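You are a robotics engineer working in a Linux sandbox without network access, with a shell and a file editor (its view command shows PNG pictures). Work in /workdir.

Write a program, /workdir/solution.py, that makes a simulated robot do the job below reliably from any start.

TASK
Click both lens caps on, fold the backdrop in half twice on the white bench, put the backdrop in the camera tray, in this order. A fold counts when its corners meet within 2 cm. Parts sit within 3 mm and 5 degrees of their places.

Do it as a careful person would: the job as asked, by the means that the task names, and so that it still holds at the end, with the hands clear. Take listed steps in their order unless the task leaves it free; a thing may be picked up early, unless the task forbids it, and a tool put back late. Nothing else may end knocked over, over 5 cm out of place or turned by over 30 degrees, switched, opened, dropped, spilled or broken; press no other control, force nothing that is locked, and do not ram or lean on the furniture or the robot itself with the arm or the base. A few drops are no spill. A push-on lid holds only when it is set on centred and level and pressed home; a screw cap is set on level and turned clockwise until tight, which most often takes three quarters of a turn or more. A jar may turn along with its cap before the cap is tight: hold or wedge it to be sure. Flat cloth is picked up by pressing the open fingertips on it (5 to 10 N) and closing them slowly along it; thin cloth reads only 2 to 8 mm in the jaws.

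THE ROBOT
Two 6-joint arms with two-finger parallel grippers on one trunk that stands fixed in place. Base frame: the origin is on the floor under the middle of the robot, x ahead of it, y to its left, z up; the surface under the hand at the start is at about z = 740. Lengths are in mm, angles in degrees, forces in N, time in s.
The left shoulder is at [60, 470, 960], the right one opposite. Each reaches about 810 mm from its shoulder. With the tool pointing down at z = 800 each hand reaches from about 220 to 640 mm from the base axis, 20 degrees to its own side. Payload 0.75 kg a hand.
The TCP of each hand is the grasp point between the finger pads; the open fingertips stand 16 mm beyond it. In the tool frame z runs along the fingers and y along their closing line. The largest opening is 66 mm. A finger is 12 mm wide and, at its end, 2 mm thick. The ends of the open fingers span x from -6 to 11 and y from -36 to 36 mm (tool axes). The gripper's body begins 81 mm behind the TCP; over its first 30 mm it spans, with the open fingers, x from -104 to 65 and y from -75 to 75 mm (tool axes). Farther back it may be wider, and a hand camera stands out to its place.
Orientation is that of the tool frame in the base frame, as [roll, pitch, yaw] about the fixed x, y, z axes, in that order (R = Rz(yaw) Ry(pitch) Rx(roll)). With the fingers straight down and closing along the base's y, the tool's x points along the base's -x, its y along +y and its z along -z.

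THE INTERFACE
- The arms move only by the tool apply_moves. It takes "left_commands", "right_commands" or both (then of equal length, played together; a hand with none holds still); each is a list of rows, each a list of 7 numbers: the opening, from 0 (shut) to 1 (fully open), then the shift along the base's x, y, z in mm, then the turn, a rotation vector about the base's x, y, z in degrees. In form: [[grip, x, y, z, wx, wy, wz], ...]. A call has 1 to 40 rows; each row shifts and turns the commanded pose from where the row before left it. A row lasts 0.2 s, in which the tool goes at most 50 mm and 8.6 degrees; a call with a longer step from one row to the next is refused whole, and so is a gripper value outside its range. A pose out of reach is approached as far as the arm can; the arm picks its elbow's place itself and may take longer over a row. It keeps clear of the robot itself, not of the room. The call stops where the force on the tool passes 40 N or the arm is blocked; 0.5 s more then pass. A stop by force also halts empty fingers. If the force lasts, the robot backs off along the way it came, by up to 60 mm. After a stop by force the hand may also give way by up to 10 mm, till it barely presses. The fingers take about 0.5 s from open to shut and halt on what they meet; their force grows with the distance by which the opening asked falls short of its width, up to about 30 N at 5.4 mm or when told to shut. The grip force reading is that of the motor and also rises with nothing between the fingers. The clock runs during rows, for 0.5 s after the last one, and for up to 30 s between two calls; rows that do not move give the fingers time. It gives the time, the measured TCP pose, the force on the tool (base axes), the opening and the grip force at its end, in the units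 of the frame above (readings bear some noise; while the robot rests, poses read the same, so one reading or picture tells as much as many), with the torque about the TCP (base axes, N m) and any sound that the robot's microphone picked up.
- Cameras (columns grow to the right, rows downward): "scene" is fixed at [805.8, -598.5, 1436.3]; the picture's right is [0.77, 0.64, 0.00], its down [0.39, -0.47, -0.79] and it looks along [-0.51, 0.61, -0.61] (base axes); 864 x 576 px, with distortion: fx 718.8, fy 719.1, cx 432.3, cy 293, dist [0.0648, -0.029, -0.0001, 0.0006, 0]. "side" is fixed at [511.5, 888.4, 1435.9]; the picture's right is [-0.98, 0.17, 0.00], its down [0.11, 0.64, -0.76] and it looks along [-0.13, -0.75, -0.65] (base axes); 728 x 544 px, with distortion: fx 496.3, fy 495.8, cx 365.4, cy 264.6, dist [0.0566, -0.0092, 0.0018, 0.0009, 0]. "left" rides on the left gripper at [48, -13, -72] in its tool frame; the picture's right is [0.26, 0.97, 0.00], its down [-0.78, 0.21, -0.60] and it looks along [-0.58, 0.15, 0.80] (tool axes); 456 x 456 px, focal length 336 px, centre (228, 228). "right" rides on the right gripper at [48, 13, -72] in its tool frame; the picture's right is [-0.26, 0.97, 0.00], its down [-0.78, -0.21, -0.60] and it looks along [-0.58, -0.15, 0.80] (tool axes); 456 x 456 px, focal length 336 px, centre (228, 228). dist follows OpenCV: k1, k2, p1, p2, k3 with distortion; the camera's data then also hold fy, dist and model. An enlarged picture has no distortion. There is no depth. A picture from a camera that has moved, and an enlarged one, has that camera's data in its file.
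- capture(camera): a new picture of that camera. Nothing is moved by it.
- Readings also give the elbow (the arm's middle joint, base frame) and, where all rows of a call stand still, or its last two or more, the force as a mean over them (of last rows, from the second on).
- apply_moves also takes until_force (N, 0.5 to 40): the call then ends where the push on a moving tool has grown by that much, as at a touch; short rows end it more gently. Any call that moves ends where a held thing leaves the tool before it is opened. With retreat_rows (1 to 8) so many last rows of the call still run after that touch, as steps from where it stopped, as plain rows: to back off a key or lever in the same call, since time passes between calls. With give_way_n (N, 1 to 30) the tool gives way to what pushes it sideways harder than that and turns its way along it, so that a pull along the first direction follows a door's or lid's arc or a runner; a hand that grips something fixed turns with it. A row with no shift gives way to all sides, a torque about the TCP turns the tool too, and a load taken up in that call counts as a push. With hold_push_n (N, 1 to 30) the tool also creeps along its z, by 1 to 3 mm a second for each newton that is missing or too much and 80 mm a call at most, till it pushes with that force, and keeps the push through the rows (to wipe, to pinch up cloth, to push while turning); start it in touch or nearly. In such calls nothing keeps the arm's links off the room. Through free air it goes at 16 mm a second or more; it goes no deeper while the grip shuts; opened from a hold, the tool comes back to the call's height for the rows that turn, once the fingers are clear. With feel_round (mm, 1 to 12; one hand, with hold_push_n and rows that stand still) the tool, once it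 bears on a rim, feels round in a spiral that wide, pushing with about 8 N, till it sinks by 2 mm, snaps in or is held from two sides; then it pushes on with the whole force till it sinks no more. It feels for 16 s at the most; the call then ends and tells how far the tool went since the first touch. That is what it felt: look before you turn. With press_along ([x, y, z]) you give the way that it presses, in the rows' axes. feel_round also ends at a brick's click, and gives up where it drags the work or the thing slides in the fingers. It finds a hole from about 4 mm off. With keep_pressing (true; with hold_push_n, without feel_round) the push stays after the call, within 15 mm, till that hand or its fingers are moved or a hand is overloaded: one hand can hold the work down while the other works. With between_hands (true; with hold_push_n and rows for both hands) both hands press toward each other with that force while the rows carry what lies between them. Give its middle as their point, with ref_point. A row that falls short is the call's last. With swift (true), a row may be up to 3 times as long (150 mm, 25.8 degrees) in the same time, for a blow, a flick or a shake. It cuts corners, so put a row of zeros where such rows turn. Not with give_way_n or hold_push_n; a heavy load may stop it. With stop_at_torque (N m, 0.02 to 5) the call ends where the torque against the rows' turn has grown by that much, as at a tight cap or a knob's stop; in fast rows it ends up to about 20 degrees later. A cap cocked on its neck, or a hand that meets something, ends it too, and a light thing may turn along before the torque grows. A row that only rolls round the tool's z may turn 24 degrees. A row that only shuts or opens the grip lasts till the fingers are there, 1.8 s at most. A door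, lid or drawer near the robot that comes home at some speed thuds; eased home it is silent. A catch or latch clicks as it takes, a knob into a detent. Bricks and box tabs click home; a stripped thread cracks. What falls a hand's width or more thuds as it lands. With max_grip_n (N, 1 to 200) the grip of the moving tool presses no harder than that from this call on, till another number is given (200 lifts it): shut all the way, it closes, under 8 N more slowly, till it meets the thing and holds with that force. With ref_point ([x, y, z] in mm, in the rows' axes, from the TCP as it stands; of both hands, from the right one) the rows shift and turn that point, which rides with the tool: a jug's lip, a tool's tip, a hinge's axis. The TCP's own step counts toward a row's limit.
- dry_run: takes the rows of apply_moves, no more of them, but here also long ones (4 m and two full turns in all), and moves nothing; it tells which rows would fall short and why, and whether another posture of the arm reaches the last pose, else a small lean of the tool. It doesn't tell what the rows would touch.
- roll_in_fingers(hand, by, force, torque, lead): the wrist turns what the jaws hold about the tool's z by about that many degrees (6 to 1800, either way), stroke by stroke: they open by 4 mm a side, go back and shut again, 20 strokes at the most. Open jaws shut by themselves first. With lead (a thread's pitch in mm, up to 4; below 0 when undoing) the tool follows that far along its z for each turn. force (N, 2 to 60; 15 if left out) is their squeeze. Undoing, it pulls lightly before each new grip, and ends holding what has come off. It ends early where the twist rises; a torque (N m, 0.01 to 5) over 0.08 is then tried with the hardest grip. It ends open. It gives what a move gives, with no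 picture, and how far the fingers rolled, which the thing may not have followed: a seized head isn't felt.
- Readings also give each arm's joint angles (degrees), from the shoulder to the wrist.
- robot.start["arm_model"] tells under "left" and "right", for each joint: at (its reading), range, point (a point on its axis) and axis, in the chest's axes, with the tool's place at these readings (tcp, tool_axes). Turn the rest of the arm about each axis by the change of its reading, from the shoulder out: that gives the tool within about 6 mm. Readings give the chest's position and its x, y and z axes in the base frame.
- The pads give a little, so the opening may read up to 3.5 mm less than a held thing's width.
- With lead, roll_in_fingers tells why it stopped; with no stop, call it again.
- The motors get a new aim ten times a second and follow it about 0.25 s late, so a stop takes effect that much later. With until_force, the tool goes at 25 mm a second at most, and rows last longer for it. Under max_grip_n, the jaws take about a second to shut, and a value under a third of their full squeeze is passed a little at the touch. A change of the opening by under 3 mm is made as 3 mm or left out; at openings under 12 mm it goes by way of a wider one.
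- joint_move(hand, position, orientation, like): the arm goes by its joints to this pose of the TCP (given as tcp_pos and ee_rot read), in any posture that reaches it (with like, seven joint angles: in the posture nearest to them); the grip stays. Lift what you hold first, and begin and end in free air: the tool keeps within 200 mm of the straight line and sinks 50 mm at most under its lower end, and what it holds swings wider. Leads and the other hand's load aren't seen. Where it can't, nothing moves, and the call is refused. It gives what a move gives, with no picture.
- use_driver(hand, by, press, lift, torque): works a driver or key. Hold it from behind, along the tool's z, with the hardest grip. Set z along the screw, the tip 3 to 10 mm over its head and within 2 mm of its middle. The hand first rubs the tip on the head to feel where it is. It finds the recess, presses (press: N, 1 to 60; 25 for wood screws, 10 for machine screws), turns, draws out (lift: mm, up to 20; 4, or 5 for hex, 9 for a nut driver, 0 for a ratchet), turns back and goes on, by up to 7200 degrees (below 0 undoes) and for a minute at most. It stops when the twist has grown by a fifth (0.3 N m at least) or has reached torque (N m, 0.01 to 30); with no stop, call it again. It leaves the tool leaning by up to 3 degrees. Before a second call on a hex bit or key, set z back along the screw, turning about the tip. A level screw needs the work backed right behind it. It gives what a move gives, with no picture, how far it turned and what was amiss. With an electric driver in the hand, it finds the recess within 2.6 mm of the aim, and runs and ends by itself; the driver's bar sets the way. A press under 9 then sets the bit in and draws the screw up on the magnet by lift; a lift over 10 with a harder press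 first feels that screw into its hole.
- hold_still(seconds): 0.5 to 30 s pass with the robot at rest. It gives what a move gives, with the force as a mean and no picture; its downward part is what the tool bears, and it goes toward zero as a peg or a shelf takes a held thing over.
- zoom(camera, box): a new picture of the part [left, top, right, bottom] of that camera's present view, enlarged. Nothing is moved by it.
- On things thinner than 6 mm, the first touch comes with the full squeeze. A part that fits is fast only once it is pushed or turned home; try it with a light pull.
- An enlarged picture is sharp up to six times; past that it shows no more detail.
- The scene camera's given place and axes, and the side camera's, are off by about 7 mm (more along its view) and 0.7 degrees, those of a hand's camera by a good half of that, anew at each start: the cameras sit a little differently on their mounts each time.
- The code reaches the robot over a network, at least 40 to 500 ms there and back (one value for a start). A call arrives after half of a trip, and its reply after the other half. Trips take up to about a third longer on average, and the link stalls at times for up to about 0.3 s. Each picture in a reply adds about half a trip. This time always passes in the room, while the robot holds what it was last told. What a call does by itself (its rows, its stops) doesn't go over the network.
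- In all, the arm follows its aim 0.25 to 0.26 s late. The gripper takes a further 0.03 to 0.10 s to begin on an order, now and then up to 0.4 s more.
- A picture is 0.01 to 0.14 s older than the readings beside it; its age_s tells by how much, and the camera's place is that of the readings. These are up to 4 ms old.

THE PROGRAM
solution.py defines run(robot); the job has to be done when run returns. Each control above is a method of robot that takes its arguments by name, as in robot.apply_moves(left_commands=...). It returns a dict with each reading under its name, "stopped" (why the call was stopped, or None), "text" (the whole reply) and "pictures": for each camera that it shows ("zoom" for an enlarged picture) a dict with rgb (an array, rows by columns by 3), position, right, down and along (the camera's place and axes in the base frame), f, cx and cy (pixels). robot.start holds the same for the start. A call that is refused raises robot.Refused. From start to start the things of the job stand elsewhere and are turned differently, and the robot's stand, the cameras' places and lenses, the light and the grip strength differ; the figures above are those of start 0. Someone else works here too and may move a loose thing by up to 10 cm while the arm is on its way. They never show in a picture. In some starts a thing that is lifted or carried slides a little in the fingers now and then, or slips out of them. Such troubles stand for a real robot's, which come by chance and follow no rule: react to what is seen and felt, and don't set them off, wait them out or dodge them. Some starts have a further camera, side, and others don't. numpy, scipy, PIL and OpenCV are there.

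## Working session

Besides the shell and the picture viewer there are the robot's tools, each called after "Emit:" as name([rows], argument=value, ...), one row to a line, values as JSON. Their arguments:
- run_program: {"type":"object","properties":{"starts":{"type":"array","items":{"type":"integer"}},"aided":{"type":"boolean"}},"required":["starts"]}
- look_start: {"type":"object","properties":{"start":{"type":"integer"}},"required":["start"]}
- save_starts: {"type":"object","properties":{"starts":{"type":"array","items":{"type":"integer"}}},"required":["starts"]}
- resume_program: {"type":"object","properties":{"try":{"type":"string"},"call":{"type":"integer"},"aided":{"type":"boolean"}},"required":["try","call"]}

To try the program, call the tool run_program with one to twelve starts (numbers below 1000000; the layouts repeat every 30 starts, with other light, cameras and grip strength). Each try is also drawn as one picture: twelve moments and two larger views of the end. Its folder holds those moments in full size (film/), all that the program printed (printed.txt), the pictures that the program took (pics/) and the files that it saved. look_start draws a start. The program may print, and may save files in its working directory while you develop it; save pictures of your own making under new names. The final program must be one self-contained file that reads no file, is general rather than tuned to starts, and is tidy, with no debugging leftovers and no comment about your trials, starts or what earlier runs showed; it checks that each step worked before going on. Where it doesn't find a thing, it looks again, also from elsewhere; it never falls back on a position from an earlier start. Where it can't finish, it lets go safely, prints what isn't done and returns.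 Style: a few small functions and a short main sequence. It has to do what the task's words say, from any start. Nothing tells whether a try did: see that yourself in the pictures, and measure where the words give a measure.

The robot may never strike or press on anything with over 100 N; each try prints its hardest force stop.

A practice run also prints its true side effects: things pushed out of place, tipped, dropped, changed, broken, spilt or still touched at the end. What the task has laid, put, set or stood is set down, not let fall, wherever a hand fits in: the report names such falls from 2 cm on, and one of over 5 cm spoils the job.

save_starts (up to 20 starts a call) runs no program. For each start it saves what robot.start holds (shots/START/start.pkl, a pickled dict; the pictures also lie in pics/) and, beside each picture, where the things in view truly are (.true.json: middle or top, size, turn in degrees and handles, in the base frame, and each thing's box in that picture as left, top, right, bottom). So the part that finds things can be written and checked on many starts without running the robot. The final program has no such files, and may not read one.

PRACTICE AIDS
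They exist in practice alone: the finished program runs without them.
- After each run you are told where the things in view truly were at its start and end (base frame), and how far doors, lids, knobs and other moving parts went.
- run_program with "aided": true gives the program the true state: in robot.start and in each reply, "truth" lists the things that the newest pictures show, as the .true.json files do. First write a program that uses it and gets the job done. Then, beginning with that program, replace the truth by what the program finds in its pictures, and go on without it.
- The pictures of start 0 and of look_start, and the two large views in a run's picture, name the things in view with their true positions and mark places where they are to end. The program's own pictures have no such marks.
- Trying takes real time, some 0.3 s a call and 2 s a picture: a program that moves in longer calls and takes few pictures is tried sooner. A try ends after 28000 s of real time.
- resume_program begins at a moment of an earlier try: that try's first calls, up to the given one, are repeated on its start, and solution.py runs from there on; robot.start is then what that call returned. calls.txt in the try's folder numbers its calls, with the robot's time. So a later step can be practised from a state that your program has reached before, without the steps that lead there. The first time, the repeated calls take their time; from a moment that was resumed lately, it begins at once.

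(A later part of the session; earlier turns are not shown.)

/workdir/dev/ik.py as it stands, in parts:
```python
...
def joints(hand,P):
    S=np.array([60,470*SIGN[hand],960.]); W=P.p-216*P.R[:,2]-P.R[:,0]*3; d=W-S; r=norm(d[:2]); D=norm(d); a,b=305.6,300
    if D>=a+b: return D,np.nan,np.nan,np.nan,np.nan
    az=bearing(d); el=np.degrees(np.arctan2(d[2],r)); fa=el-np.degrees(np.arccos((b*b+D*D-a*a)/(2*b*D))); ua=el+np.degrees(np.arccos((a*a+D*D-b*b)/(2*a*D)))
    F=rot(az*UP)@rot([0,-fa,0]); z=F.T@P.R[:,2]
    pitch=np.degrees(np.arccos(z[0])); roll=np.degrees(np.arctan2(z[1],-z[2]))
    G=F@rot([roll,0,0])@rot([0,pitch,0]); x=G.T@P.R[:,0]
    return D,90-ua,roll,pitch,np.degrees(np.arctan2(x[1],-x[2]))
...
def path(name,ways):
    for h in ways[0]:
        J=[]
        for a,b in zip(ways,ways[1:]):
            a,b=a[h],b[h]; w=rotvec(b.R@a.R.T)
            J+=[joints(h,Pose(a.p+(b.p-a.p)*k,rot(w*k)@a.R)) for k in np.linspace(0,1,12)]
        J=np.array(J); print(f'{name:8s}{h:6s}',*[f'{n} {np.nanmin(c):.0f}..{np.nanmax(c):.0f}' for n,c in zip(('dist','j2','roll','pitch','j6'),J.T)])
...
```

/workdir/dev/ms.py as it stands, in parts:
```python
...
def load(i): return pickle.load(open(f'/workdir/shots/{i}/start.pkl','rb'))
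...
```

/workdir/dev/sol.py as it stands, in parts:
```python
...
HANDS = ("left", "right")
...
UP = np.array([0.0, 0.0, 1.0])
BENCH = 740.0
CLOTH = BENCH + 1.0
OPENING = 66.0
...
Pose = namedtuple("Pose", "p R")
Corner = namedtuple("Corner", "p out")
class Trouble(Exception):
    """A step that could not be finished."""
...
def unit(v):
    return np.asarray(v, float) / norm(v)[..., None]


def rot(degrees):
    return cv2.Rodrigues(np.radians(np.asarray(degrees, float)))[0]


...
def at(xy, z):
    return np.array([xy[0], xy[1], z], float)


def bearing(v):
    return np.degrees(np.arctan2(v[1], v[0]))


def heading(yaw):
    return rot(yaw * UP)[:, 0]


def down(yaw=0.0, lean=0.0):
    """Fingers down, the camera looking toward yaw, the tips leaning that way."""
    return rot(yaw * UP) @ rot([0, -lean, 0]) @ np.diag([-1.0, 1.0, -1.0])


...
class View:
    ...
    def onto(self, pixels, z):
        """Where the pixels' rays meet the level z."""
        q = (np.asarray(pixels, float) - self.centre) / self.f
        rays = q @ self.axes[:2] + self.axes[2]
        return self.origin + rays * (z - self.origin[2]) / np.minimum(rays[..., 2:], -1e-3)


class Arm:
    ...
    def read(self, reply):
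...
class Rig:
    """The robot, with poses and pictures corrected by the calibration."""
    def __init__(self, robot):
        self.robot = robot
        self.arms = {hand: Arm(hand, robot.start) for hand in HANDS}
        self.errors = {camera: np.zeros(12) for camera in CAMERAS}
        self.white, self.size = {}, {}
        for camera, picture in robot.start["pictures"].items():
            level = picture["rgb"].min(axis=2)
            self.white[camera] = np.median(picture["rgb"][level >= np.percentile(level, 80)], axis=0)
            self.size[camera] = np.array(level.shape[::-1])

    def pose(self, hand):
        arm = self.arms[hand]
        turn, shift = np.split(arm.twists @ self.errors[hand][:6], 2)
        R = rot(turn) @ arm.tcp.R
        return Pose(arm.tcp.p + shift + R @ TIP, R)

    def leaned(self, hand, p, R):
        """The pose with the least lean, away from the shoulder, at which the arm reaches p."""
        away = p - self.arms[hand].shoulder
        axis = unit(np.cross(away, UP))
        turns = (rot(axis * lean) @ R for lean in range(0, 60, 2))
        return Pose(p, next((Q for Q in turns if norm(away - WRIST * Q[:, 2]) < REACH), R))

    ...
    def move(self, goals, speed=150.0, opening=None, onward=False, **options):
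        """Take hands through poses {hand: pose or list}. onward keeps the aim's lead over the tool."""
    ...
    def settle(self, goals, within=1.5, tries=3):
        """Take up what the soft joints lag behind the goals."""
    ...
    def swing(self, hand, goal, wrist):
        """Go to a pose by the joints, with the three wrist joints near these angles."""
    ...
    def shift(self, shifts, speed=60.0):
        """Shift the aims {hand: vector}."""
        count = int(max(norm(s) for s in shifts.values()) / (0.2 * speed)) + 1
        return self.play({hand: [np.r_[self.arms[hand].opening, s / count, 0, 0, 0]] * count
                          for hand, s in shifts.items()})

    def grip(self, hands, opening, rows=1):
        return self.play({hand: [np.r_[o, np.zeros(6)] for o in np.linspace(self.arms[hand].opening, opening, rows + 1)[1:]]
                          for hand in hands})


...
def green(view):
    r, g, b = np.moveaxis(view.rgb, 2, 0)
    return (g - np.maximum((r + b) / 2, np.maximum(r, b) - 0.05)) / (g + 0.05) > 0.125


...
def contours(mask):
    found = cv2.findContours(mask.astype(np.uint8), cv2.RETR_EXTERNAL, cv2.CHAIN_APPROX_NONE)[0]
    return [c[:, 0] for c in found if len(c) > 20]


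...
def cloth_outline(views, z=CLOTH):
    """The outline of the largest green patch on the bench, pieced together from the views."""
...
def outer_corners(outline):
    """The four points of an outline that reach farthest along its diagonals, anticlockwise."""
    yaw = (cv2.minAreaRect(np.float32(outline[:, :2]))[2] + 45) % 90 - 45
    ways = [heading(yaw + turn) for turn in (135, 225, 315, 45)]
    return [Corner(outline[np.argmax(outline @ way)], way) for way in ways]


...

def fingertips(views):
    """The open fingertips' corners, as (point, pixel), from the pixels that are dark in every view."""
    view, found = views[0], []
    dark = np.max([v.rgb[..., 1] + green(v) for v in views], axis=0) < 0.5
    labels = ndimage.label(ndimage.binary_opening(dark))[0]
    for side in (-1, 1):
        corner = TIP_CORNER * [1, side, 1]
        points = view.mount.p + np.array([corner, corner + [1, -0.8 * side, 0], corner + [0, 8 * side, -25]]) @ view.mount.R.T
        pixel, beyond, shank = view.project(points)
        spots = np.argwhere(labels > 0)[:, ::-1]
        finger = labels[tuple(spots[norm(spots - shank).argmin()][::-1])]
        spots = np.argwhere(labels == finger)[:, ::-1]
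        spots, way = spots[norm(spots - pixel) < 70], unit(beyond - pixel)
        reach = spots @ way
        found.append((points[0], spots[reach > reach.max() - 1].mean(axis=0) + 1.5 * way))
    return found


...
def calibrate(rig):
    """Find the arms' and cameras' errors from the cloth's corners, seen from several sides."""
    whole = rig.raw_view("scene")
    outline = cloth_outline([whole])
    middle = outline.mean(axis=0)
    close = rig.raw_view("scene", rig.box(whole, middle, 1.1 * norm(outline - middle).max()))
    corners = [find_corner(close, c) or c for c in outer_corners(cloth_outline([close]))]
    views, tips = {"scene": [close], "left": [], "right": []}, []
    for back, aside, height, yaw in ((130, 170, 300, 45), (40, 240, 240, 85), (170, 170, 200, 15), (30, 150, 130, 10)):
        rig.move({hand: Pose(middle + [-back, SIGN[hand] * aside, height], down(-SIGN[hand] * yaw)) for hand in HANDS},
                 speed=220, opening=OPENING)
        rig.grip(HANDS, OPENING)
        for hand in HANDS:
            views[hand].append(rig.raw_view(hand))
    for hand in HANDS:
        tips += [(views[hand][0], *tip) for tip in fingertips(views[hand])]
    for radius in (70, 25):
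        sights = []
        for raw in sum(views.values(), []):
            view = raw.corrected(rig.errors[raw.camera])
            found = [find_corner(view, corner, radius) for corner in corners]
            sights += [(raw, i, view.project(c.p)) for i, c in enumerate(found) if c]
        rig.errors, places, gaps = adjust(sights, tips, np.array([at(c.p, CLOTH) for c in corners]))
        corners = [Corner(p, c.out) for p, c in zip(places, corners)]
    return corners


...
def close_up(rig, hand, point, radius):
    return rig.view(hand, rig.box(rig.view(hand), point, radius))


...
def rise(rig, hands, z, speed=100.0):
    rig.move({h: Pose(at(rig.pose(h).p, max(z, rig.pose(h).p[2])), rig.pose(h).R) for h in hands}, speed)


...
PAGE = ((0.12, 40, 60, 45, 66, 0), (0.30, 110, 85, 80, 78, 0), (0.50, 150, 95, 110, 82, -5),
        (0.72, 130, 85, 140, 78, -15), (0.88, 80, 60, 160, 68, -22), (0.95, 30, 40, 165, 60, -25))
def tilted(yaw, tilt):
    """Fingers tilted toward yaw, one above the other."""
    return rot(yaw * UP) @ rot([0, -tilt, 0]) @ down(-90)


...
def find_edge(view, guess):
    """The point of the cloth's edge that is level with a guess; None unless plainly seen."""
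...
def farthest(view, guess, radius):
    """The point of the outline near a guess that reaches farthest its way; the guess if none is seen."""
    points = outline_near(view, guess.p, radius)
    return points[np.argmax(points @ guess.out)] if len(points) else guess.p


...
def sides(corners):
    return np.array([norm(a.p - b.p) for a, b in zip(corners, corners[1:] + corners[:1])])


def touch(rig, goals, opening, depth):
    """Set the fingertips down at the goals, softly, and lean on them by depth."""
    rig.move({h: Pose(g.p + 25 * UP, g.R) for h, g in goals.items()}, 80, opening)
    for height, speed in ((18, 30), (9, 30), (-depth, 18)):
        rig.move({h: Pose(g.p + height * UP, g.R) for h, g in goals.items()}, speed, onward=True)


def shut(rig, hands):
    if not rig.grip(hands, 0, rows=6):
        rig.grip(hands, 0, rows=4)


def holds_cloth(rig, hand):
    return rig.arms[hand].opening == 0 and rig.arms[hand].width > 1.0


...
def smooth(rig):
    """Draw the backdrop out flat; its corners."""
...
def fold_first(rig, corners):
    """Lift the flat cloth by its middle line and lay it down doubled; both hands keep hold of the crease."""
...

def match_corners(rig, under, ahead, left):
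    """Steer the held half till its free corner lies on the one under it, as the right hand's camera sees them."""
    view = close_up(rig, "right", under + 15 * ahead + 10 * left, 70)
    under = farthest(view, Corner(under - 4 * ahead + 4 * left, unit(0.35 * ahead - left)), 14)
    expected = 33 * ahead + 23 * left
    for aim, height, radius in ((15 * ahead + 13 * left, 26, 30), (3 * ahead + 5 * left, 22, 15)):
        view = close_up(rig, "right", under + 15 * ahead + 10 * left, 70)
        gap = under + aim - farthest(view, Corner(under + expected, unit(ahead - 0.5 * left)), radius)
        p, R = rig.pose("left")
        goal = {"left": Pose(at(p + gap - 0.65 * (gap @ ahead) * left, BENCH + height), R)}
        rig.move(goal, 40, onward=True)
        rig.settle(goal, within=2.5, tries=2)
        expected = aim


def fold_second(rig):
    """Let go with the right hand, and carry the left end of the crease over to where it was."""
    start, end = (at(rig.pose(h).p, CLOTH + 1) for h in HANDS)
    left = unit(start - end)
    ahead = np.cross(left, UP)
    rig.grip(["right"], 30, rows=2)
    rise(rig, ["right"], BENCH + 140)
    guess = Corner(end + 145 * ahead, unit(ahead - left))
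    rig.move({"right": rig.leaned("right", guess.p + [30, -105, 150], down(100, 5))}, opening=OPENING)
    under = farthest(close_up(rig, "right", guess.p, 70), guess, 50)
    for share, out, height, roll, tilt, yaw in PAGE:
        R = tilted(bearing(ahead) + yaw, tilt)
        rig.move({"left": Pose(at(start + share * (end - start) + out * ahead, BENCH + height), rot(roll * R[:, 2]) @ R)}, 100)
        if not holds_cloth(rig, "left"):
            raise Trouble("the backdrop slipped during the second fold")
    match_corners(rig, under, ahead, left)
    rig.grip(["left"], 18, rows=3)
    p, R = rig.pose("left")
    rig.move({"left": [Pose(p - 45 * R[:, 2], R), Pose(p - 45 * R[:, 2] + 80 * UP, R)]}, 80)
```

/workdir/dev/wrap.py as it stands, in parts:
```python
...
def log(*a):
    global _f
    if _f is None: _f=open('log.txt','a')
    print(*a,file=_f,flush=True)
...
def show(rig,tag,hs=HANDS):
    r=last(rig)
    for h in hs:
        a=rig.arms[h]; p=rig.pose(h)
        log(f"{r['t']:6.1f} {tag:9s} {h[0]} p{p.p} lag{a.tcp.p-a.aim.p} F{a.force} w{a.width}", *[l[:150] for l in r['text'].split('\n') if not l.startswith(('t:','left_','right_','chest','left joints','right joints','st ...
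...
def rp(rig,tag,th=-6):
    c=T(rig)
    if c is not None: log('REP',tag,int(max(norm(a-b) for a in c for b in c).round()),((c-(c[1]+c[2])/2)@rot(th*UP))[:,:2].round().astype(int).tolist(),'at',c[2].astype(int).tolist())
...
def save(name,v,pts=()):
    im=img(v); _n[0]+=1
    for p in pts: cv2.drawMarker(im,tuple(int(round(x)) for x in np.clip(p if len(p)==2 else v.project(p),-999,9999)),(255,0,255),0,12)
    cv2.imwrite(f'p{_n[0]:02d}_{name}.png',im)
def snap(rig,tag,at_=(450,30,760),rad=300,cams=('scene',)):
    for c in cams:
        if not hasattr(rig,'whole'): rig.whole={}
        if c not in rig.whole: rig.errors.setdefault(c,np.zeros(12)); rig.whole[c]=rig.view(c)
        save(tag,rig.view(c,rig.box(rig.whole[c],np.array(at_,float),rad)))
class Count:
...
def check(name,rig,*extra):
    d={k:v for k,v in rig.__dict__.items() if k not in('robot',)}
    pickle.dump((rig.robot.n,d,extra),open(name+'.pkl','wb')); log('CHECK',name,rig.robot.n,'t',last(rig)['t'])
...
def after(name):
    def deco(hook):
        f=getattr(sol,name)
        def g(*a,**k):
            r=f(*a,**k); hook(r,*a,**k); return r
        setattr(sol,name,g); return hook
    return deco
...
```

View /tmp/m.png

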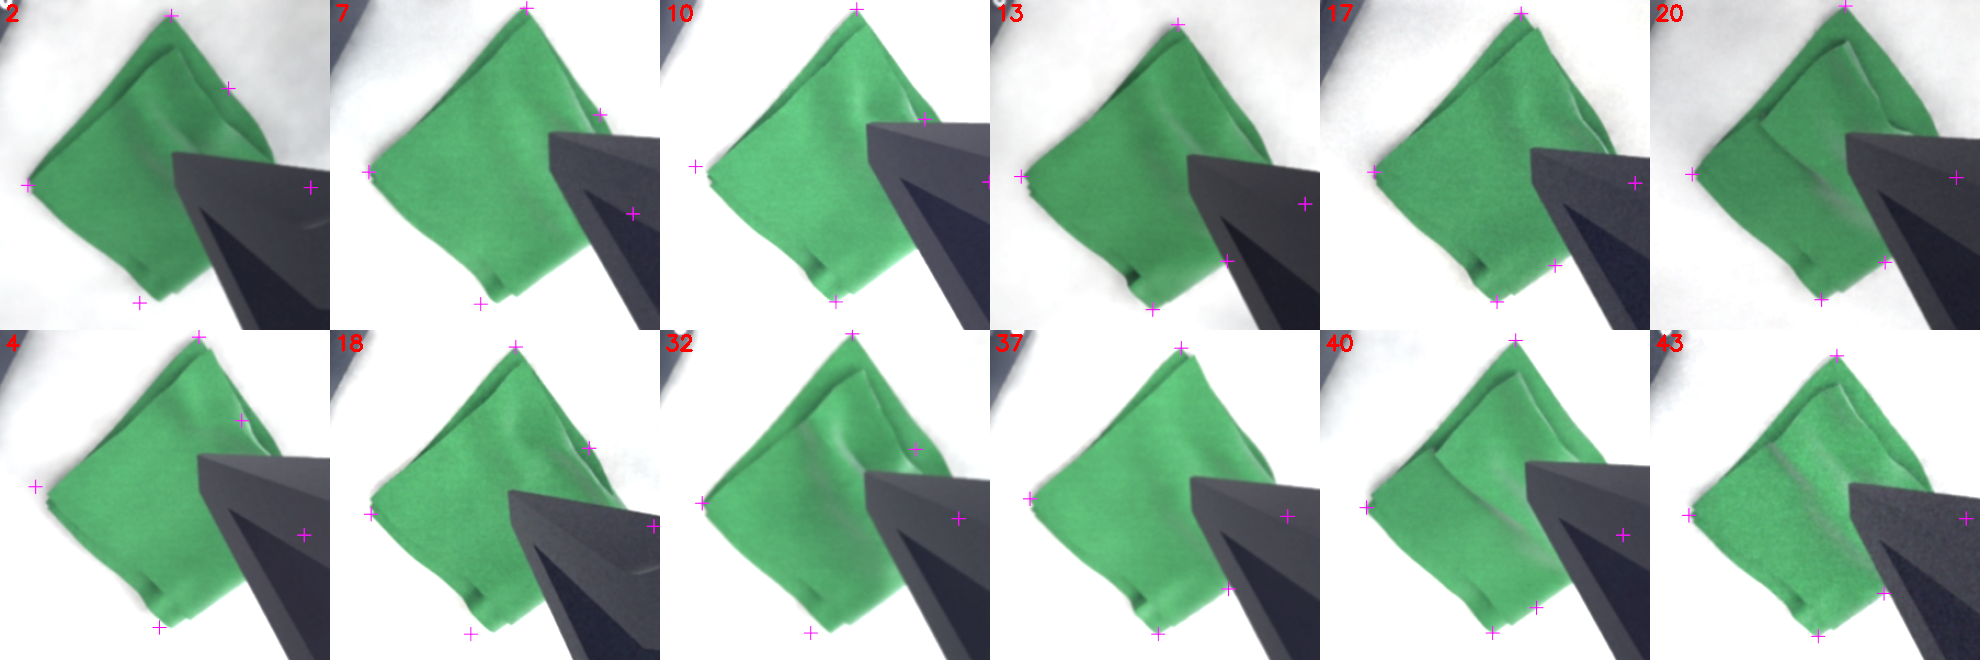

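```bash
cd /workdir/dev
python3 - <<'EOF'
s=open('sol.py').read()
# finger masks
old=s[s.index("def fingertips(views):"):s.index("    for side in (-1, 1):")]
s=s.replace(old,'''def finger_pixels(views):
    """A hand camera's pixels that are dark in every view."""
    return ndimage.binary_opening(np.max([v.rgb[..., 1] + green(v) for v in views], axis=0) < 0.5)


def fingertips(view, fingers):
    """The corners of the open fingertips, as (point, pixel)."""
    labels, found = ndimage.label(fingers)[0], []
''')
s=s.replace("        tips += [(views[hand][0], *tip) for tip in fingertips(views[hand])]","        rig.fingers[hand] = finger_pixels(views[hand])\n        tips += [(views[hand][0], *tip) for tip in fingertips(views[hand][0], rig.fingers[hand])]")
s=s.replace("self.white, self.size = {}, {}","self.white, self.size, self.fingers = {}, {}, {}")
old=s[s.index("def match_corners"):s.index("    rig.grip([\"left\"], 18, rows=3)")]
s=s.replace(old,'''def stroke(rig, corner, ahead, left):
    """Stroke the held half out toward its free corner with the right hand, to take out its wrinkles."""
    start = rig.leaned("right", at(corner - 58 * ahead + 28 * left, BENCH + 3), down(100))
    rig.move({"right": Pose(start.p + 80 * UP, start.R)}, opening=0)
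    touch(rig, {"right": start}, 0, 3)
    rig.shift({"right": 48 * ahead}, 40)
    rise(rig, ["right"], BENCH + 80)


def watch(rig, corner):
    """Put the right hand where its camera looks at the corner, clear of the cloth that is turned over."""
    rig.move({"right": rig.leaned("right", corner + [30, -105, 150], down(100, 5))}, opening=OPENING)


def match_corners(rig, under, ahead, left):
    """Steer the held half till its free corner lies on the one under it, as the right hand's camera sees them."""
    def upper(guess, radius):
        return farthest(close_up(rig, "right", guess, 70), Corner(guess, unit(ahead - 0.5 * left)), radius)

    corner = upper(under + 30 * ahead + 27 * left, 35)
    stroke(rig, corner, ahead, left)
    watch(rig, under)
    under = farthest(close_up(rig, "right", under, 70), Corner(under + 4 * left, unit(0.35 * ahead - left)), 30)
    corner = upper(corner + 10 * ahead, 35)
    for aim, height in ((15 * ahead + 14 * left, 26), (3 * ahead + 6 * left, 22)):
        gap, (p, R) = under + aim - corner, rig.pose("left")
        goal = {"left": Pose(at(p + gap - 0.65 * (gap @ ahead) * left, BENCH + height), R)}
        rig.move(goal, 40, onward=True)
        rig.settle(goal, within=2.5, tries=2)
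        corner = upper(under + aim, 18)


def fold_second(rig):
    """Let go with the right hand, and carry the left end of the crease over to where it was."""
    start, end = (at(rig.pose(h).p, CLOTH + 1) for h in HANDS)
    left = unit(start - end)
    ahead = np.cross(left, UP)
    rig.grip(["right"], 30, rows=2)
    rise(rig, ["right"], BENCH + 140)
    guess = Corner(end + 145 * ahead, unit(ahead - left))
    watch(rig, guess.p)
    under = farthest(close_up(rig, "right", guess.p, 70), guess, 50)
    for share, out, height, roll, tilt, yaw in PAGE:
        R = tilted(bearing(ahead) + yaw, tilt)
        rig.move({"left": Pose(at(start + share * (end - start) + out * ahead, BENCH + height), rot(roll * R[:, 2]) @ R)}, 100)
        if not holds_cloth(rig, "left"):
            raise Trouble("the backdrop slipped during the second fold")
    match_corners(rig, under, ahead, left)
''')
s+='''

# ---------------------------------------------------------------- tray

TRAY, RIM = 260.0, BENCH + 35.0
GRASP, BITE = 100.0, 45.0                   # where the packet is held: from its open end, and from its creases
# Drawing the packet over the rim: the hand's way past the tray's middle, its height and tilt.
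DRAW = ((-205, 65, 50), (-135, 68, 45), (-75, 62, 45), (-25, 50, 45), (15, 40, 40), (45, 28, 35))


def find_tray(view, fingers):
    """The middle of a dark square of the tray's size, and the direction of its left side."""
    dark = (view.rgb.max(axis=2) < 0.66) & ~ndimage.binary_dilation(fingers, iterations=4)
    for pixels in contours(ndimage.binary_opening(dark, iterations=3)):
        middle, size, yaw = cv2.minAreaRect(np.float32(view.onto(pixels, RIM)[:, :2]))
        if max(abs(np.array(size) - TRAY)) < 25:
            return Corner(at(middle, BENCH), heading((yaw + 45) % 90 + 45))
    return None


def locate_tray(rig):
    for x, y, yaw in ((400, 405, 0), (420, 340, 30), (380, 500, -20), (380, 250, 0)):
        rig.move({"left": Pose(np.array([x, y, BENCH + 300]), down(yaw, -15))}, 200, OPENING)
        tray = find_tray(rig.view("left"), rig.fingers["left"])
        if tray is not None:
            return tray
    raise Trouble("the camera tray was not found")


def packet_corners(rig):
    """The folded cloth's corners, and the right hand's view of it."""
    rig.move({"right": Pose(np.array([450, -190, BENCH + 240]), down(70, -5))}, opening=OPENING)
    view = rig.view("right")
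    outline = cloth_outline([view], BENCH + 5)
    if outline is None:
        raise Trouble("the folded backdrop was not found")
    return outer_corners(outline), view


def scoop(rig, edge):
    """Slide the left hand's lower finger along the bench under an edge of the cloth, and shut the jaws on it."""
    way = heading(bearing(-edge.out) - 10)
    R = tilted(bearing(way), 55)
    start = Pose(at(edge.p - 25 * way, BENCH + 20), R)
    start = Pose(start.p + 14 * way, R)
    rig.move({"left": Pose(start.p + 70 * UP, R)}, opening=44)
    touch(rig, {"left": start}, 44, 2)
    ease = max(rig.pose("left").p[2] - start.p[2], 0)
    for _ in range(3):
        rest = 25 + BITE - (rig.pose("left").p - start.p) @ way
        if rest < 8:
            break
        rig.shift({"left": ease * UP})
        rig.shift({"left": (rest + 8) * way}, speed=30)
        ease = 5.0
    shut(rig, ["left"])


def draw_into(rig, tray):
    """Draw the held packet low over the bench and the rim, turning it so that it trails, and let go."""
    yaw = bearing(tray.out) - 190
    lane = tray.p + (GRASP - 100) * np.cross(tray.out, UP)
    ways = [Pose(np.array([430, 10, BENCH + 40]), tilted(-35, 55)), Pose(np.array([425, 120, BENCH + 55]), tilted(-62, 55))]
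    ways += [Pose(lane + past * tray.out + height * UP, tilted(yaw, tilt)) for past, height, tilt in DRAW]
    for way in ways:
        rig.move({"left": way}, 60)
        if not holds_cloth(rig, "left"):
            raise Trouble("the backdrop slipped on the way to the tray")
    rig.grip(["left"], 50, rows=3)
    p = rig.pose("left").p + 12 * tray.out
    rig.move({"left": [Pose(p, tilted(yaw, 30)), Pose(p, tilted(yaw, 15)), Pose(p + 130 * UP, tilted(yaw, 15))]}, 60, 56)


def stow(rig):
    rig.swing("left", Pose(np.array([380, 150, BENCH + 230]), down(-30)), (0, 80, 0))
    tray = locate_tray(rig)
    corners, view = packet_corners(rig)
    along = unit(corners[0].p - corners[1].p)
    guess = Corner(corners[1].p + GRASP * along, np.cross(UP, along))
    edge = find_edge(view, guess) or guess
    rig.move({"right": Pose(np.array([330, -330, BENCH + 250]), down())})
    rig.move({"left": Pose(np.array([400, 150, BENCH + 230]), tilted(-5, 30))}, 200)
    rig.swing("left", Pose(np.array([400, 60, BENCH + 160]), tilted(-5, 55)), (110, -50, -160))
    scoop(rig, Corner(edge.p, guess.out))
    draw_into(rig, tray)
'''
open('sol.py','w').write(s)
EOF
python3 - <<'EOF'
import sys; sys.path.insert(0,'/workdir/dev')
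from sol import *
import pickle,glob
for f in glob.glob('/workdir/runs/036_*/tray.pkl'):
    v=pickle.load(open(f,'rb'))
    fing=ndimage.binary_opening(v.rgb[...,1]<.45,iterations=1); fing[:130]=0; fing[:,100:325]=0; fing[:185,300:]=0
    print(f[-20:],find_tray(v,fing), v.rgb[100:200,150:250].max().round(2), np.percentile(v.rgb[330:400,120:300].max(2),1).round(2))
R=tilted(0,55); print(24*R[:,1]*np.sign(R[2,1]))
from ik import *
P=lambda x,y,z,R:{'left':Pose(np.array([x,y,740.+z]),R)}
path('a',[P(400,405,300,down(0,-15)),P(400,150,230,tilted(-5,30))]); print(joints('left',P(400,150,230,tilted(-5,30))['left']),joints('left',P(400,60,160,tilted(-5,55))['left']))
print(joints('right',Pose(np.array([450,-190,980.]),down(70,-5))))
EOF
```

```text
036_start37/tray.pkl Corner(p=array([461.35668945, 410.70095825, 740.        ]), out=array([-0.01597642,  0.99987237,  0.        ])) 0.52 1.01
036_start40/tray.pkl Corner(p=array([463.6986084, 408.7288208, 740.       ]), out=array([-0.00818983,  0.99996646,  0.        ])) 0.49 0.88
036_start43/tray.pkl Corner(p=array([471.65386963, 406.91345215, 740.        ]), out=array([-0.00915286,  0.99995811,  0.        ])) 0.51 0.9
036_start17/tray.pkl Corner(p=array([458.11651611, 408.48672485, 740.        ]), out=array([-0.01358098,  0.99990777,  0.        ])) 0.53 1.02
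036_start13/tray.pkl Corner(p=array([470.84518433, 406.57269287, 740.        ]), out=array([-0.00949417,  0.99995493,  0.        ])) 0.54 0.9
036_start20/tray.pkl Corner(p=array([472.96917725, 399.90496826, 740.        ]), out=array([-0.00206473,  0.99999787,  0.        ])) 0.48 0.86
[1.37658345e+01 1.46957616e-15 1.96596491e+01]
a       left   dist 437..496 j2 17..20 roll -2..27 pitch 55..105 j6 -10..29
(np.float64(437.09996829432947), np.float64(19.908526159676597), np.float64(27.27500174998936), np.float64(54.785386157526645), np.float64(29.068075790269937)) (np.float64(434.5874592546988), np.float64(37.91552997573827), np.float64(71.7071254137249), np.float64(50.022549819131015), np.float64(-20.726639083179062))
(np.float64(550.872418655612), np.float64(40.453096391281846), np.float64(-2.723069338156022), np.float64(94.64901283769366), np.float64(-33.030362706379044))
```

```bash
cd /workdir/dev; cat >> wrap.py <<'EOF'
@after('stroke')
def _(r,rig,*a): rp(rig,'stroked')
@after('touch')
def _(r,rig,goals,*a): show(rig,'touch',list(goals))
@after('find_tray')
def _(r,view,f): log('TRAY',r and (r.p[:2],r.out[:2]))
@after('packet_corners')
def _(r,rig): save('packet',r[1],[c.p for c in r[0]]); log('PACKET',sides(r[0]).round())
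@after('scoop')
def _(r,rig,e): rp(rig,'scooped'); log('BITE',((rig.pose('left').p-e.p)@-e.out-14).round())
@after('draw_into')
def _(r,rig,t): rp(rig,'end',-90); snap(rig,'end',(465,405,750),170)
EOF
cat > ../solution.py <<'EOF'
import sys; sys.path.insert(0,'/workdir/dev')
from wrap import *
def run(robot):
    rig=G['rig']=Rig(Count(robot)); sol.calibrate(rig)
    try:
        corners=sol.smooth(rig); check('flat',rig,corners)
        sol.fold_first(rig,corners); check('lay1',rig)
        sol.fold_second(rig); check('page',rig); sol.stow(rig)
    except Trouble as e: log('TROUBLE',e); snap(rig,'trouble')
EOF
python3 -c "import wrap"
```

```text
(no output)
```

Emit:
run_program(starts=[2,7,10,13,17,20,4,18,32,37,40,43], aided=true)

```text
start 2: the program ran to its end; ended at 171 s after 125 calls; force stops 0; side effects: none; picture: runs/037_start2/film.png
truly, at the start (base frame, mm): lens cap middle [368.0, -241.0, 747.0], turned -97.0 degrees; lens cap middle [296.0, -319.0, 747.0], turned -55.0 degrees; backdrop middle [495.0, 29.0, 751.0], its own corners [[350.0, 154.0, 741.0], [403.0, -125.0, 741.0], [639.0, -96.0, 741.0], [592.0, 188.0, 741.0]], 53% lying open; white bench top [595.0, 470.0, 740.0], turned -90.0 degrees; backdrop tray top [465.0, 405.0, 744.0], turned -90.0 degrees; camera tray middle [465.0, 405.0, 757.0], turned -90.0 degrees
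truly, at the end (base frame, mm): lens cap middle [368.0, -241.0, 747.0], turned -97.0 degrees; lens cap middle [296.0, -319.0, 747.0], turned -55.0 degrees; backdrop middle [471.0, 417.0, 749.0], its own corners [[370.0, 354.0, 749.0], [369.0, 350.0, 746.0], [363.0, 354.0, 747.0], [372.0, 351.0, 749.0]], 27% lying open; white bench top [595.0, 470.0, 740.0], turned -90.0 degrees; backdrop tray top [465.0, 405.0, 744.0], turned -90.0 degrees; camera tray middle [465.0, 405.0, 757.0], turned -90.0 degrees; stack tube middle [525.0, 610.0, 790.0], turned -90.0 degrees; test slug middle [395.0, 640.0, 752.0], turned -90.0 degrees; tube bridge middle [515.0, 710.0, 763.0], turned -95.0 degrees; test slug middle [375.0, 720.0, 752.0], turned -90.0 degrees; clamp nut middle [355.0, 820.0, 755.0], turned -90.0 degrees; filter bowl middle [575.0, -630.0, 790.0], turned -90.0 degrees

start 7: the program ran to its end; ended at 197 s after 124 calls; force stops 0; side effects: none; picture: runs/037_start7/film.png
truly, at the start (base frame, mm): lens cap middle [380.0, -228.0, 747.0], turned -55.0 degrees; lens cap middle [288.0, -302.0, 747.0], turned -90.0 degrees; backdrop middle [495.0, 29.0, 751.0], its own corners [[350.0, 154.0, 741.0], [403.0, -125.0, 741.0], [639.0, -96.0, 741.0], [592.0, 188.0, 741.0]], 53% lying open; white bench top [595.0, 470.0, 740.0], turned -90.0 degrees; backdrop tray top [465.0, 405.0, 744.0], turned -90.0 degrees; camera tray middle [465.0, 405.0, 757.0], turned -90.0 degrees
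truly, at the end (base frame, mm): lens cap middle [380.0, -228.0, 747.0], turned -55.0 degrees; lens cap middle [288.0, -302.0, 747.0], turned -90.0 degrees; backdrop middle [479.0, 417.0, 753.0], its own corners [[380.0, 347.0, 748.0], [389.0, 347.0, 745.0], [375.0, 355.0, 745.0], [386.0, 344.0, 748.0]], 24% lying open; white bench top [595.0, 470.0, 740.0], turned -90.0 degrees; backdrop tray top [465.0, 405.0, 744.0], turned -90.0 degrees; camera tray middle [465.0, 405.0, 757.0], turned -90.0 degrees; stack tube middle [525.0, 610.0, 790.0], turned -90.0 degrees; test slug middle [395.0, 640.0, 752.0], turned -90.0 degrees; tube bridge middle [515.0, 710.0, 763.0], turned -95.0 degrees; test slug middle [375.0, 720.0, 752.0], turned -90.0 degrees; clamp nut middle [355.0, 820.0, 755.0], turned -90.0 degrees; filter bowl middle [575.0, -630.0, 790.0], turned -90.0 degrees

start 10: the program ran to its end; ended at 215 s after 124 calls; force stops 0; side effects: none; picture: runs/037_start10/film.png
truly, at the start (base frame, mm): lens cap middle [332.0, -256.0, 747.0], turned -95.0 degrees; lens cap middle [372.0, -370.0, 747.0], turned -89.0 degrees; backdrop middle [495.0, 29.0, 751.0], its own corners [[350.0, 154.0, 741.0], [403.0, -125.0, 741.0], [639.0, -96.0, 741.0], [592.0, 188.0, 741.0]], 53% lying open; white bench top [595.0, 470.0, 740.0], turned -90.0 degrees; backdrop tray top [465.0, 405.0, 744.0], turned -90.0 degrees
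truly, at the end (base frame, mm): lens cap middle [332.0, -256.0, 747.0], turned -95.0 degrees; lens cap middle [372.0, -370.0, 747.0], turned -89.0 degrees; backdrop middle [461.0, 414.0, 750.0], its own corners [[360.0, 350.0, 750.0], [367.0, 340.0, 747.0], [358.0, 344.0, 748.0], [365.0, 343.0, 749.0]], 26% lying open; white bench top [595.0, 470.0, 740.0], turned -90.0 degrees; backdrop tray top [465.0, 405.0, 744.0], turned -90.0 degrees; camera tray middle [465.0, 405.0, 757.0], turned -90.0 degrees; stack tube middle [525.0, 610.0, 790.0], turned -90.0 degrees; test slug middle [395.0, 640.0, 752.0], turned -90.0 degrees; tube bridge middle [515.0, 710.0, 763.0], turned -95.0 degrees; test slug middle [375.0, 720.0, 752.0], turned -90.0 degrees; clamp nut middle [355.0, 820.0, 755.0], turned -90.0 degrees; filter bowl middle [575.0, -630.0, 790.0], turned -90.0 degrees

start 13: the program ran to its end; ended at 156 s after 126 calls; force stops 0; side effects: none; picture: runs/037_start13/film.png
truly, at the start (base frame, mm): lens cap middle [357.0, -236.0, 747.0], turned -69.0 degrees; lens cap middle [336.0, -313.0, 747.0], turned -108.0 degrees; backdrop middle [495.0, 29.0, 751.0], its own corners [[350.0, 154.0, 741.0], [403.0, -125.0, 741.0], [639.0, -96.0, 741.0], [592.0, 188.0, 741.0]], 53% lying open; white bench top [595.0, 470.0, 740.0], turned -90.0 degrees; backdrop tray top [465.0, 405.0, 744.0], turned -90.0 degrees; camera tray middle [465.0, 405.0, 757.0], turned -90.0 degrees
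truly, at the end (base frame, mm): lens cap middle [357.0, -236.0, 747.0], turned -69.0 degrees; lens cap middle [336.0, -313.0, 747.0], turned -108.0 degrees; backdrop middle [473.0, 416.0, 751.0], its own corners [[375.0, 348.0, 750.0], [381.0, 339.0, 746.0], [370.0, 346.0, 746.0], [378.0, 346.0, 749.0]], 26% lying open; white bench top [595.0, 470.0, 740.0], turned -90.0 degrees; backdrop tray top [465.0, 406.0, 744.0], turned -90.0 degrees; camera tray middle [465.0, 406.0, 757.0], turned -90.0 degrees; stack tube middle [525.0, 610.0, 790.0], turned -90.0 degrees; test slug middle [395.0, 640.0, 752.0], turned -90.0 degrees; tube bridge middle [515.0, 710.0, 763.0], turned -95.0 degrees; test slug middle [375.0, 720.0, 752.0], turned -90.0 degrees; filter bowl middle [575.0, -630.0, 790.0], turned -90.0 degrees

start 17: the program ran to its end; ended at 192 s after 124 calls; force stops 0; side effects: none; picture: runs/037_start17/film.png
truly, at the start (base frame, mm): lens cap middle [319.0, -245.0, 747.0], turned -89.0 degrees; lens cap middle [333.0, -362.0, 747.0], turned -90.0 degrees; backdrop middle [495.0, 29.0, 751.0], its own corners [[350.0, 154.0, 741.0], [403.0, -125.0, 741.0], [639.0, -96.0, 741.0], [592.0, 188.0, 741.0]], 53% lying open; white bench top [595.0, 470.0, 740.0], turned -90.0 degrees; backdrop tray top [465.0, 405.0, 744.0], turned -90.0 degrees; camera tray middle [465.0, 405.0, 757.0], turned -90.0 degrees
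truly, at the end (base frame, mm): lens cap middle [319.0, -245.0, 747.0], turned -89.0 degrees; lens cap middle [333.0, -362.0, 747.0], turned -90.0 degrees; backdrop middle [469.0, 417.0, 749.0], its own corners [[367.0, 356.0, 750.0], [369.0, 349.0, 746.0], [359.0, 355.0, 746.0], [367.0, 354.0, 749.0]], 27% lying open; white bench top [595.0, 470.0, 740.0], turned -90.0 degrees; backdrop tray top [465.0, 406.0, 744.0], turned -90.0 degrees; camera tray middle [465.0, 406.0, 757.0], turned -90.0 degrees; stack tube middle [525.0, 610.0, 790.0], turned -90.0 degrees; test slug middle [395.0, 640.0, 752.0], turned -90.0 degrees; tube bridge middle [515.0, 710.0, 763.0], turned -95.0 degrees; test slug middle [375.0, 720.0, 752.0], turned -90.0 degrees; clamp nut middle [355.0, 820.0, 755.0], turned -90.0 degrees; filter bowl middle [575.0, -630.0, 790.0], turned -90.0 degrees

start 20: the program ran to its end; ended at 180 s after 124 calls; force stops 0; side effects: none; picture: runs/037_start20/film.png
truly, at the start (base frame, mm): lens cap middle [294.0, -271.0, 747.0], turned -56.0 degrees; lens cap middle [353.0, -358.0, 747.0], turned -69.0 degrees; backdrop middle [495.0, 29.0, 751.0], its own corners [[350.0, 154.0, 741.0], [403.0, -125.0, 741.0], [639.0, -96.0, 741.0], [592.0, 188.0, 741.0]], 53% lying open; white bench top [595.0, 470.0, 740.0], turned -90.0 degrees; backdrop tray top [465.0, 405.0, 744.0], turned -90.0 degrees
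truly, at the end (base frame, mm): lens cap middle [294.0, -271.0, 747.0], turned -56.0 degrees; lens cap middle [353.0, -358.0, 747.0], turned -69.0 degrees; backdrop middle [476.0, 412.0, 751.0], its own corners [[378.0, 348.0, 750.0], [383.0, 339.0, 747.0], [373.0, 344.0, 748.0], [383.0, 341.0, 749.0]], 26% lying open; white bench top [595.0, 470.0, 740.0], turned -90.0 degrees; backdrop tray top [465.0, 406.0, 744.0], turned -90.0 degrees; camera tray middle [465.0, 406.0, 757.0], turned -90.0 degrees; stack tube middle [525.0, 610.0, 790.0], turned -90.0 degrees; test slug middle [395.0, 640.0, 752.0], turned -90.0 degrees; tube bridge middle [515.0, 710.0, 763.0], turned -95.0 degrees; test slug middle [375.0, 720.0, 752.0], turned -90.0 degrees; clamp nut middle [355.0, 820.0, 755.0], turned -90.0 degrees; filter bowl middle [575.0, -630.0, 790.0], turned -90.0 degrees

start 4: the program ran to its end; ended at 177 s after 126 calls; force stops 0; side effects: none; picture: runs/037_start4/film.png
truly, at the start (base frame, mm): lens cap middle [350.0, -252.0, 747.0], turned -69.0 degrees; lens cap middle [290.0, -349.0, 747.0], turned -94.0 degrees; backdrop middle [495.0, 29.0, 751.0], its own corners [[350.0, 154.0, 741.0], [403.0, -125.0, 741.0], [639.0, -96.0, 741.0], [592.0, 188.0, 741.0]], 53% lying open; white bench top [595.0, 470.0, 740.0], turned -90.0 degrees; backdrop tray top [465.0, 405.0, 744.0], turned -90.0 degrees; camera tray middle [465.0, 405.0, 757.0], turned -90.0 degrees
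truly, at the end (base frame, mm): lens cap middle [350.0, -252.0, 747.0], turned -69.0 degrees; lens cap middle [290.0, -349.0, 747.0], turned -94.0 degrees; backdrop middle [474.0, 414.0, 750.0], its own corners [[372.0, 347.0, 749.0], [385.0, 336.0, 747.0], [374.0, 341.0, 747.0], [379.0, 342.0, 749.0]], 26% lying open; white bench top [595.0, 470.0, 740.0], turned -90.0 degrees; backdrop tray top [465.0, 406.0, 744.0], turned -90.0 degrees; camera tray middle [465.0, 406.0, 757.0], turned -90.0 degrees; stack tube middle [525.0, 610.0, 790.0], turned -90.0 degrees; test slug middle [395.0, 640.0, 752.0], turned -90.0 degrees; tube bridge middle [515.0, 710.0, 763.0], turned -95.0 degrees; test slug middle [375.0, 720.0, 752.0], turned -90.0 degrees; clamp nut middle [355.0, 820.0, 755.0], turned -90.0 degrees

start 18: the program ran to its end; ended at 176 s after 124 calls; force stops 0; side effects: none; picture: runs/037_start18/film.png
truly, at the start (base frame, mm): lens cap middle [309.0, -250.0, 747.0], turned -61.0 degrees; lens cap middle [469.0, -375.0, 747.0], turned -87.0 degrees; backdrop middle [495.0, 29.0, 751.0], its own corners [[350.0, 154.0, 741.0], [403.0, -125.0, 741.0], [639.0, -96.0, 741.0], [592.0, 188.0, 741.0]], 53% lying open; white bench top [595.0, 470.0, 740.0], turned -90.0 degrees; backdrop tray top [465.0, 405.0, 744.0], turned -90.0 degrees; camera tray middle [465.0, 405.0, 757.0], turned -90.0 degrees
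truly, at the end (base frame, mm): lens cap middle [309.0, -250.0, 747.0], turned -61.0 degrees; lens cap middle [469.0, -375.0, 747.0], turned -87.0 degrees; backdrop middle [474.0, 380.0, 756.0], its own corners [[377.0, 337.0, 749.0], [408.0, 279.0, 763.0], [398.0, 279.0, 763.0], [387.0, 329.0, 748.0]], 25% lying open; white bench top [595.0, 470.0, 740.0], turned -90.0 degrees; backdrop tray top [465.0, 406.0, 744.0], turned -90.0 degrees; camera tray middle [465.0, 406.0, 757.0], turned -90.0 degrees; stack tube middle [525.0, 610.0, 790.0], turned -90.0 degrees; test slug middle [395.0, 640.0, 752.0], turned -90.0 degrees; tube bridge middle [515.0, 710.0, 763.0], turned -95.0 degrees; test slug middle [375.0, 720.0, 752.0], turned -90.0 degrees; clamp nut middle [355.0, 820.0, 755.0], turned -90.0 degrees; filter bowl middle [575.0, -630.0, 790.0], turned -90.0 degrees

start 32: the program ran to its end; ended at 166 s after 126 calls; force stops 0; side effects: none; picture: runs/037_start32/film.png
truly, at the start (base frame, mm): lens cap middle [368.0, -241.0, 747.0], turned -97.0 degrees; lens cap middle [296.0, -319.0, 747.0], turned -55.0 degrees; backdrop middle [495.0, 29.0, 751.0], its own corners [[350.0, 154.0, 741.0], [403.0, -125.0, 741.0], [639.0, -96.0, 741.0], [592.0, 188.0, 741.0]], 53% lying open; white bench top [595.0, 470.0, 740.0], turned -90.0 degrees; backdrop tray top [465.0, 405.0, 744.0], turned -90.0 degrees; camera tray middle [465.0, 405.0, 757.0], turned -90.0 degrees
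truly, at the end (base frame, mm): lens cap middle [368.0, -241.0, 747.0], turned -97.0 degrees; lens cap middle [296.0, -319.0, 747.0], turned -55.0 degrees; backdrop middle [469.0, 417.0, 751.0], its own corners [[364.0, 359.0, 750.0], [372.0, 344.0, 746.0], [363.0, 349.0, 747.0], [369.0, 358.0, 748.0]], 25% lying open; white bench top [595.0, 470.0, 740.0], turned -90.0 degrees; backdrop tray top [465.0, 405.0, 744.0], turned -90.0 degrees; camera tray middle [465.0, 405.0, 757.0], turned -90.0 degrees; stack tube middle [525.0, 610.0, 790.0], turned -90.0 degrees; test slug middle [395.0, 640.0, 752.0], turned -90.0 degrees; tube bridge middle [515.0, 710.0, 763.0], turned -95.0 degrees; test slug middle [375.0, 720.0, 752.0], turned -90.0 degrees; clamp nut middle [355.0, 820.0, 755.0], turned -90.0 degrees; filter bowl middle [575.0, -630.0, 790.0], turned -90.0 degrees

start 37: the program ran to its end; ended at 173 s after 126 calls; force stops 0; side effects: none; picture: runs/037_start37/film.png
truly, at the start (base frame, mm): lens cap middle [380.0, -228.0, 747.0], turned -55.0 degrees; lens cap middle [288.0, -302.0, 747.0], turned -90.0 degrees; backdrop middle [495.0, 29.0, 751.0], its own corners [[350.0, 154.0, 741.0], [403.0, -125.0, 741.0], [639.0, -96.0, 741.0], [592.0, 188.0, 741.0]], 53% lying open; white bench top [595.0, 470.0, 740.0], turned -90.0 degrees; backdrop tray top [465.0, 405.0, 744.0], turned -90.0 degrees; camera tray middle [465.0, 405.0, 757.0], turned -90.0 degrees
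truly, at the end (base frame, mm): lens cap middle [380.0, -228.0, 747.0], turned -55.0 degrees; lens cap middle [288.0, -302.0, 747.0], turned -90.0 degrees; backdrop middle [481.0, 418.0, 751.0], its own corners [[383.0, 352.0, 750.0], [382.0, 348.0, 746.0], [375.0, 350.0, 747.0], [388.0, 351.0, 749.0]], 26% lying open; white bench top [595.0, 470.0, 740.0], turned -90.0 degrees; backdrop tray top [465.0, 405.0, 744.0], turned -90.0 degrees; camera tray middle [465.0, 405.0, 757.0], turned -90.0 degrees; stack tube middle [525.0, 610.0, 790.0], turned -90.0 degrees; test slug middle [395.0, 640.0, 752.0], turned -90.0 degrees; tube bridge middle [515.0, 710.0, 763.0], turned -95.0 degrees; test slug middle [375.0, 720.0, 752.0], turned -90.0 degrees; clamp nut middle [355.0, 820.0, 755.0], turned -90.0 degrees; filter bowl middle [575.0, -630.0, 790.0], turned -90.0 degrees

start 40: the program ran to its end; ended at 173 s after 124 calls; force stops 0; side effects: none; picture: runs/037_start40/film.png
truly, at the start (base frame, mm): lens cap middle [332.0, -256.0, 747.0], turned -95.0 degrees; lens cap middle [372.0, -370.0, 747.0], turned -89.0 degrees; backdrop middle [495.0, 29.0, 751.0], its own corners [[350.0, 154.0, 741.0], [403.0, -125.0, 741.0], [639.0, -96.0, 741.0], [592.0, 188.0, 741.0]], 53% lying open; white bench top [595.0, 470.0, 740.0], turned -90.0 degrees; backdrop tray top [465.0, 405.0, 744.0], turned -90.0 degrees
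truly, at the end (base frame, mm): lens cap middle [332.0, -256.0, 747.0], turned -95.0 degrees; lens cap middle [372.0, -370.0, 747.0], turned -89.0 degrees; backdrop middle [465.0, 411.0, 751.0], its own corners [[370.0, 337.0, 749.0], [380.0, 335.0, 746.0], [368.0, 343.0, 746.0], [380.0, 322.0, 745.0]], 26% lying open; white bench top [595.0, 470.0, 740.0], turned -90.0 degrees; backdrop tray top [465.0, 405.0, 744.0], turned -90.0 degrees; camera tray middle [465.0, 405.0, 757.0], turned -90.0 degrees; stack tube middle [525.0, 610.0, 790.0], turned -90.0 degrees; test slug middle [395.0, 640.0, 752.0], turned -90.0 degrees; tube bridge middle [515.0, 710.0, 763.0], turned -95.0 degrees; test slug middle [375.0, 720.0, 752.0], turned -90.0 degrees; clamp nut middle [355.0, 820.0, 755.0], turned -90.0 degrees; filter bowl middle [575.0, -630.0, 790.0], turned -90.0 degrees

start 43: the program ran to its end; ended at 164 s after 124 calls; force stops 0; side effects: none; picture: runs/037_start43/film.png
truly, at the start (base frame, mm): lens cap middle [357.0, -236.0, 747.0], turned -69.0 degrees; lens cap middle [336.0, -313.0, 747.0], turned -108.0 degrees; backdrop middle [495.0, 29.0, 751.0], its own corners [[350.0, 154.0, 741.0], [403.0, -125.0, 741.0], [639.0, -96.0, 741.0], [592.0, 188.0, 741.0]], 53% lying open; white bench top [595.0, 470.0, 740.0], turned -90.0 degrees; backdrop tray top [465.0, 405.0, 744.0], turned -90.0 degrees; camera tray middle [465.0, 405.0, 757.0], turned -90.0 degrees
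truly, at the end (base frame, mm): lens cap middle [357.0, -236.0, 747.0], turned -69.0 degrees; lens cap middle [336.0, -313.0, 747.0], turned -108.0 degrees; backdrop middle [473.0, 417.0, 751.0], its own corners [[375.0, 355.0, 750.0], [378.0, 342.0, 746.0], [372.0, 344.0, 747.0], [383.0, 339.0, 749.0]], 25% lying open; white bench top [595.0, 470.0, 740.0], turned -90.0 degrees; backdrop tray top [465.0, 406.0, 744.0], turned -90.0 degrees; camera tray middle [465.0, 406.0, 757.0], turned -90.0 degrees; stack tube middle [525.0, 610.0, 790.0], turned -90.0 degrees; test slug middle [395.0, 640.0, 752.0], turned -90.0 degrees; tube bridge middle [515.0, 710.0, 763.0], turned -95.0 degrees; test slug middle [375.0, 720.0, 752.0], turned -90.0 degrees; filter bowl middle [575.0, -630.0, 790.0], turned -90.0 degrees
```

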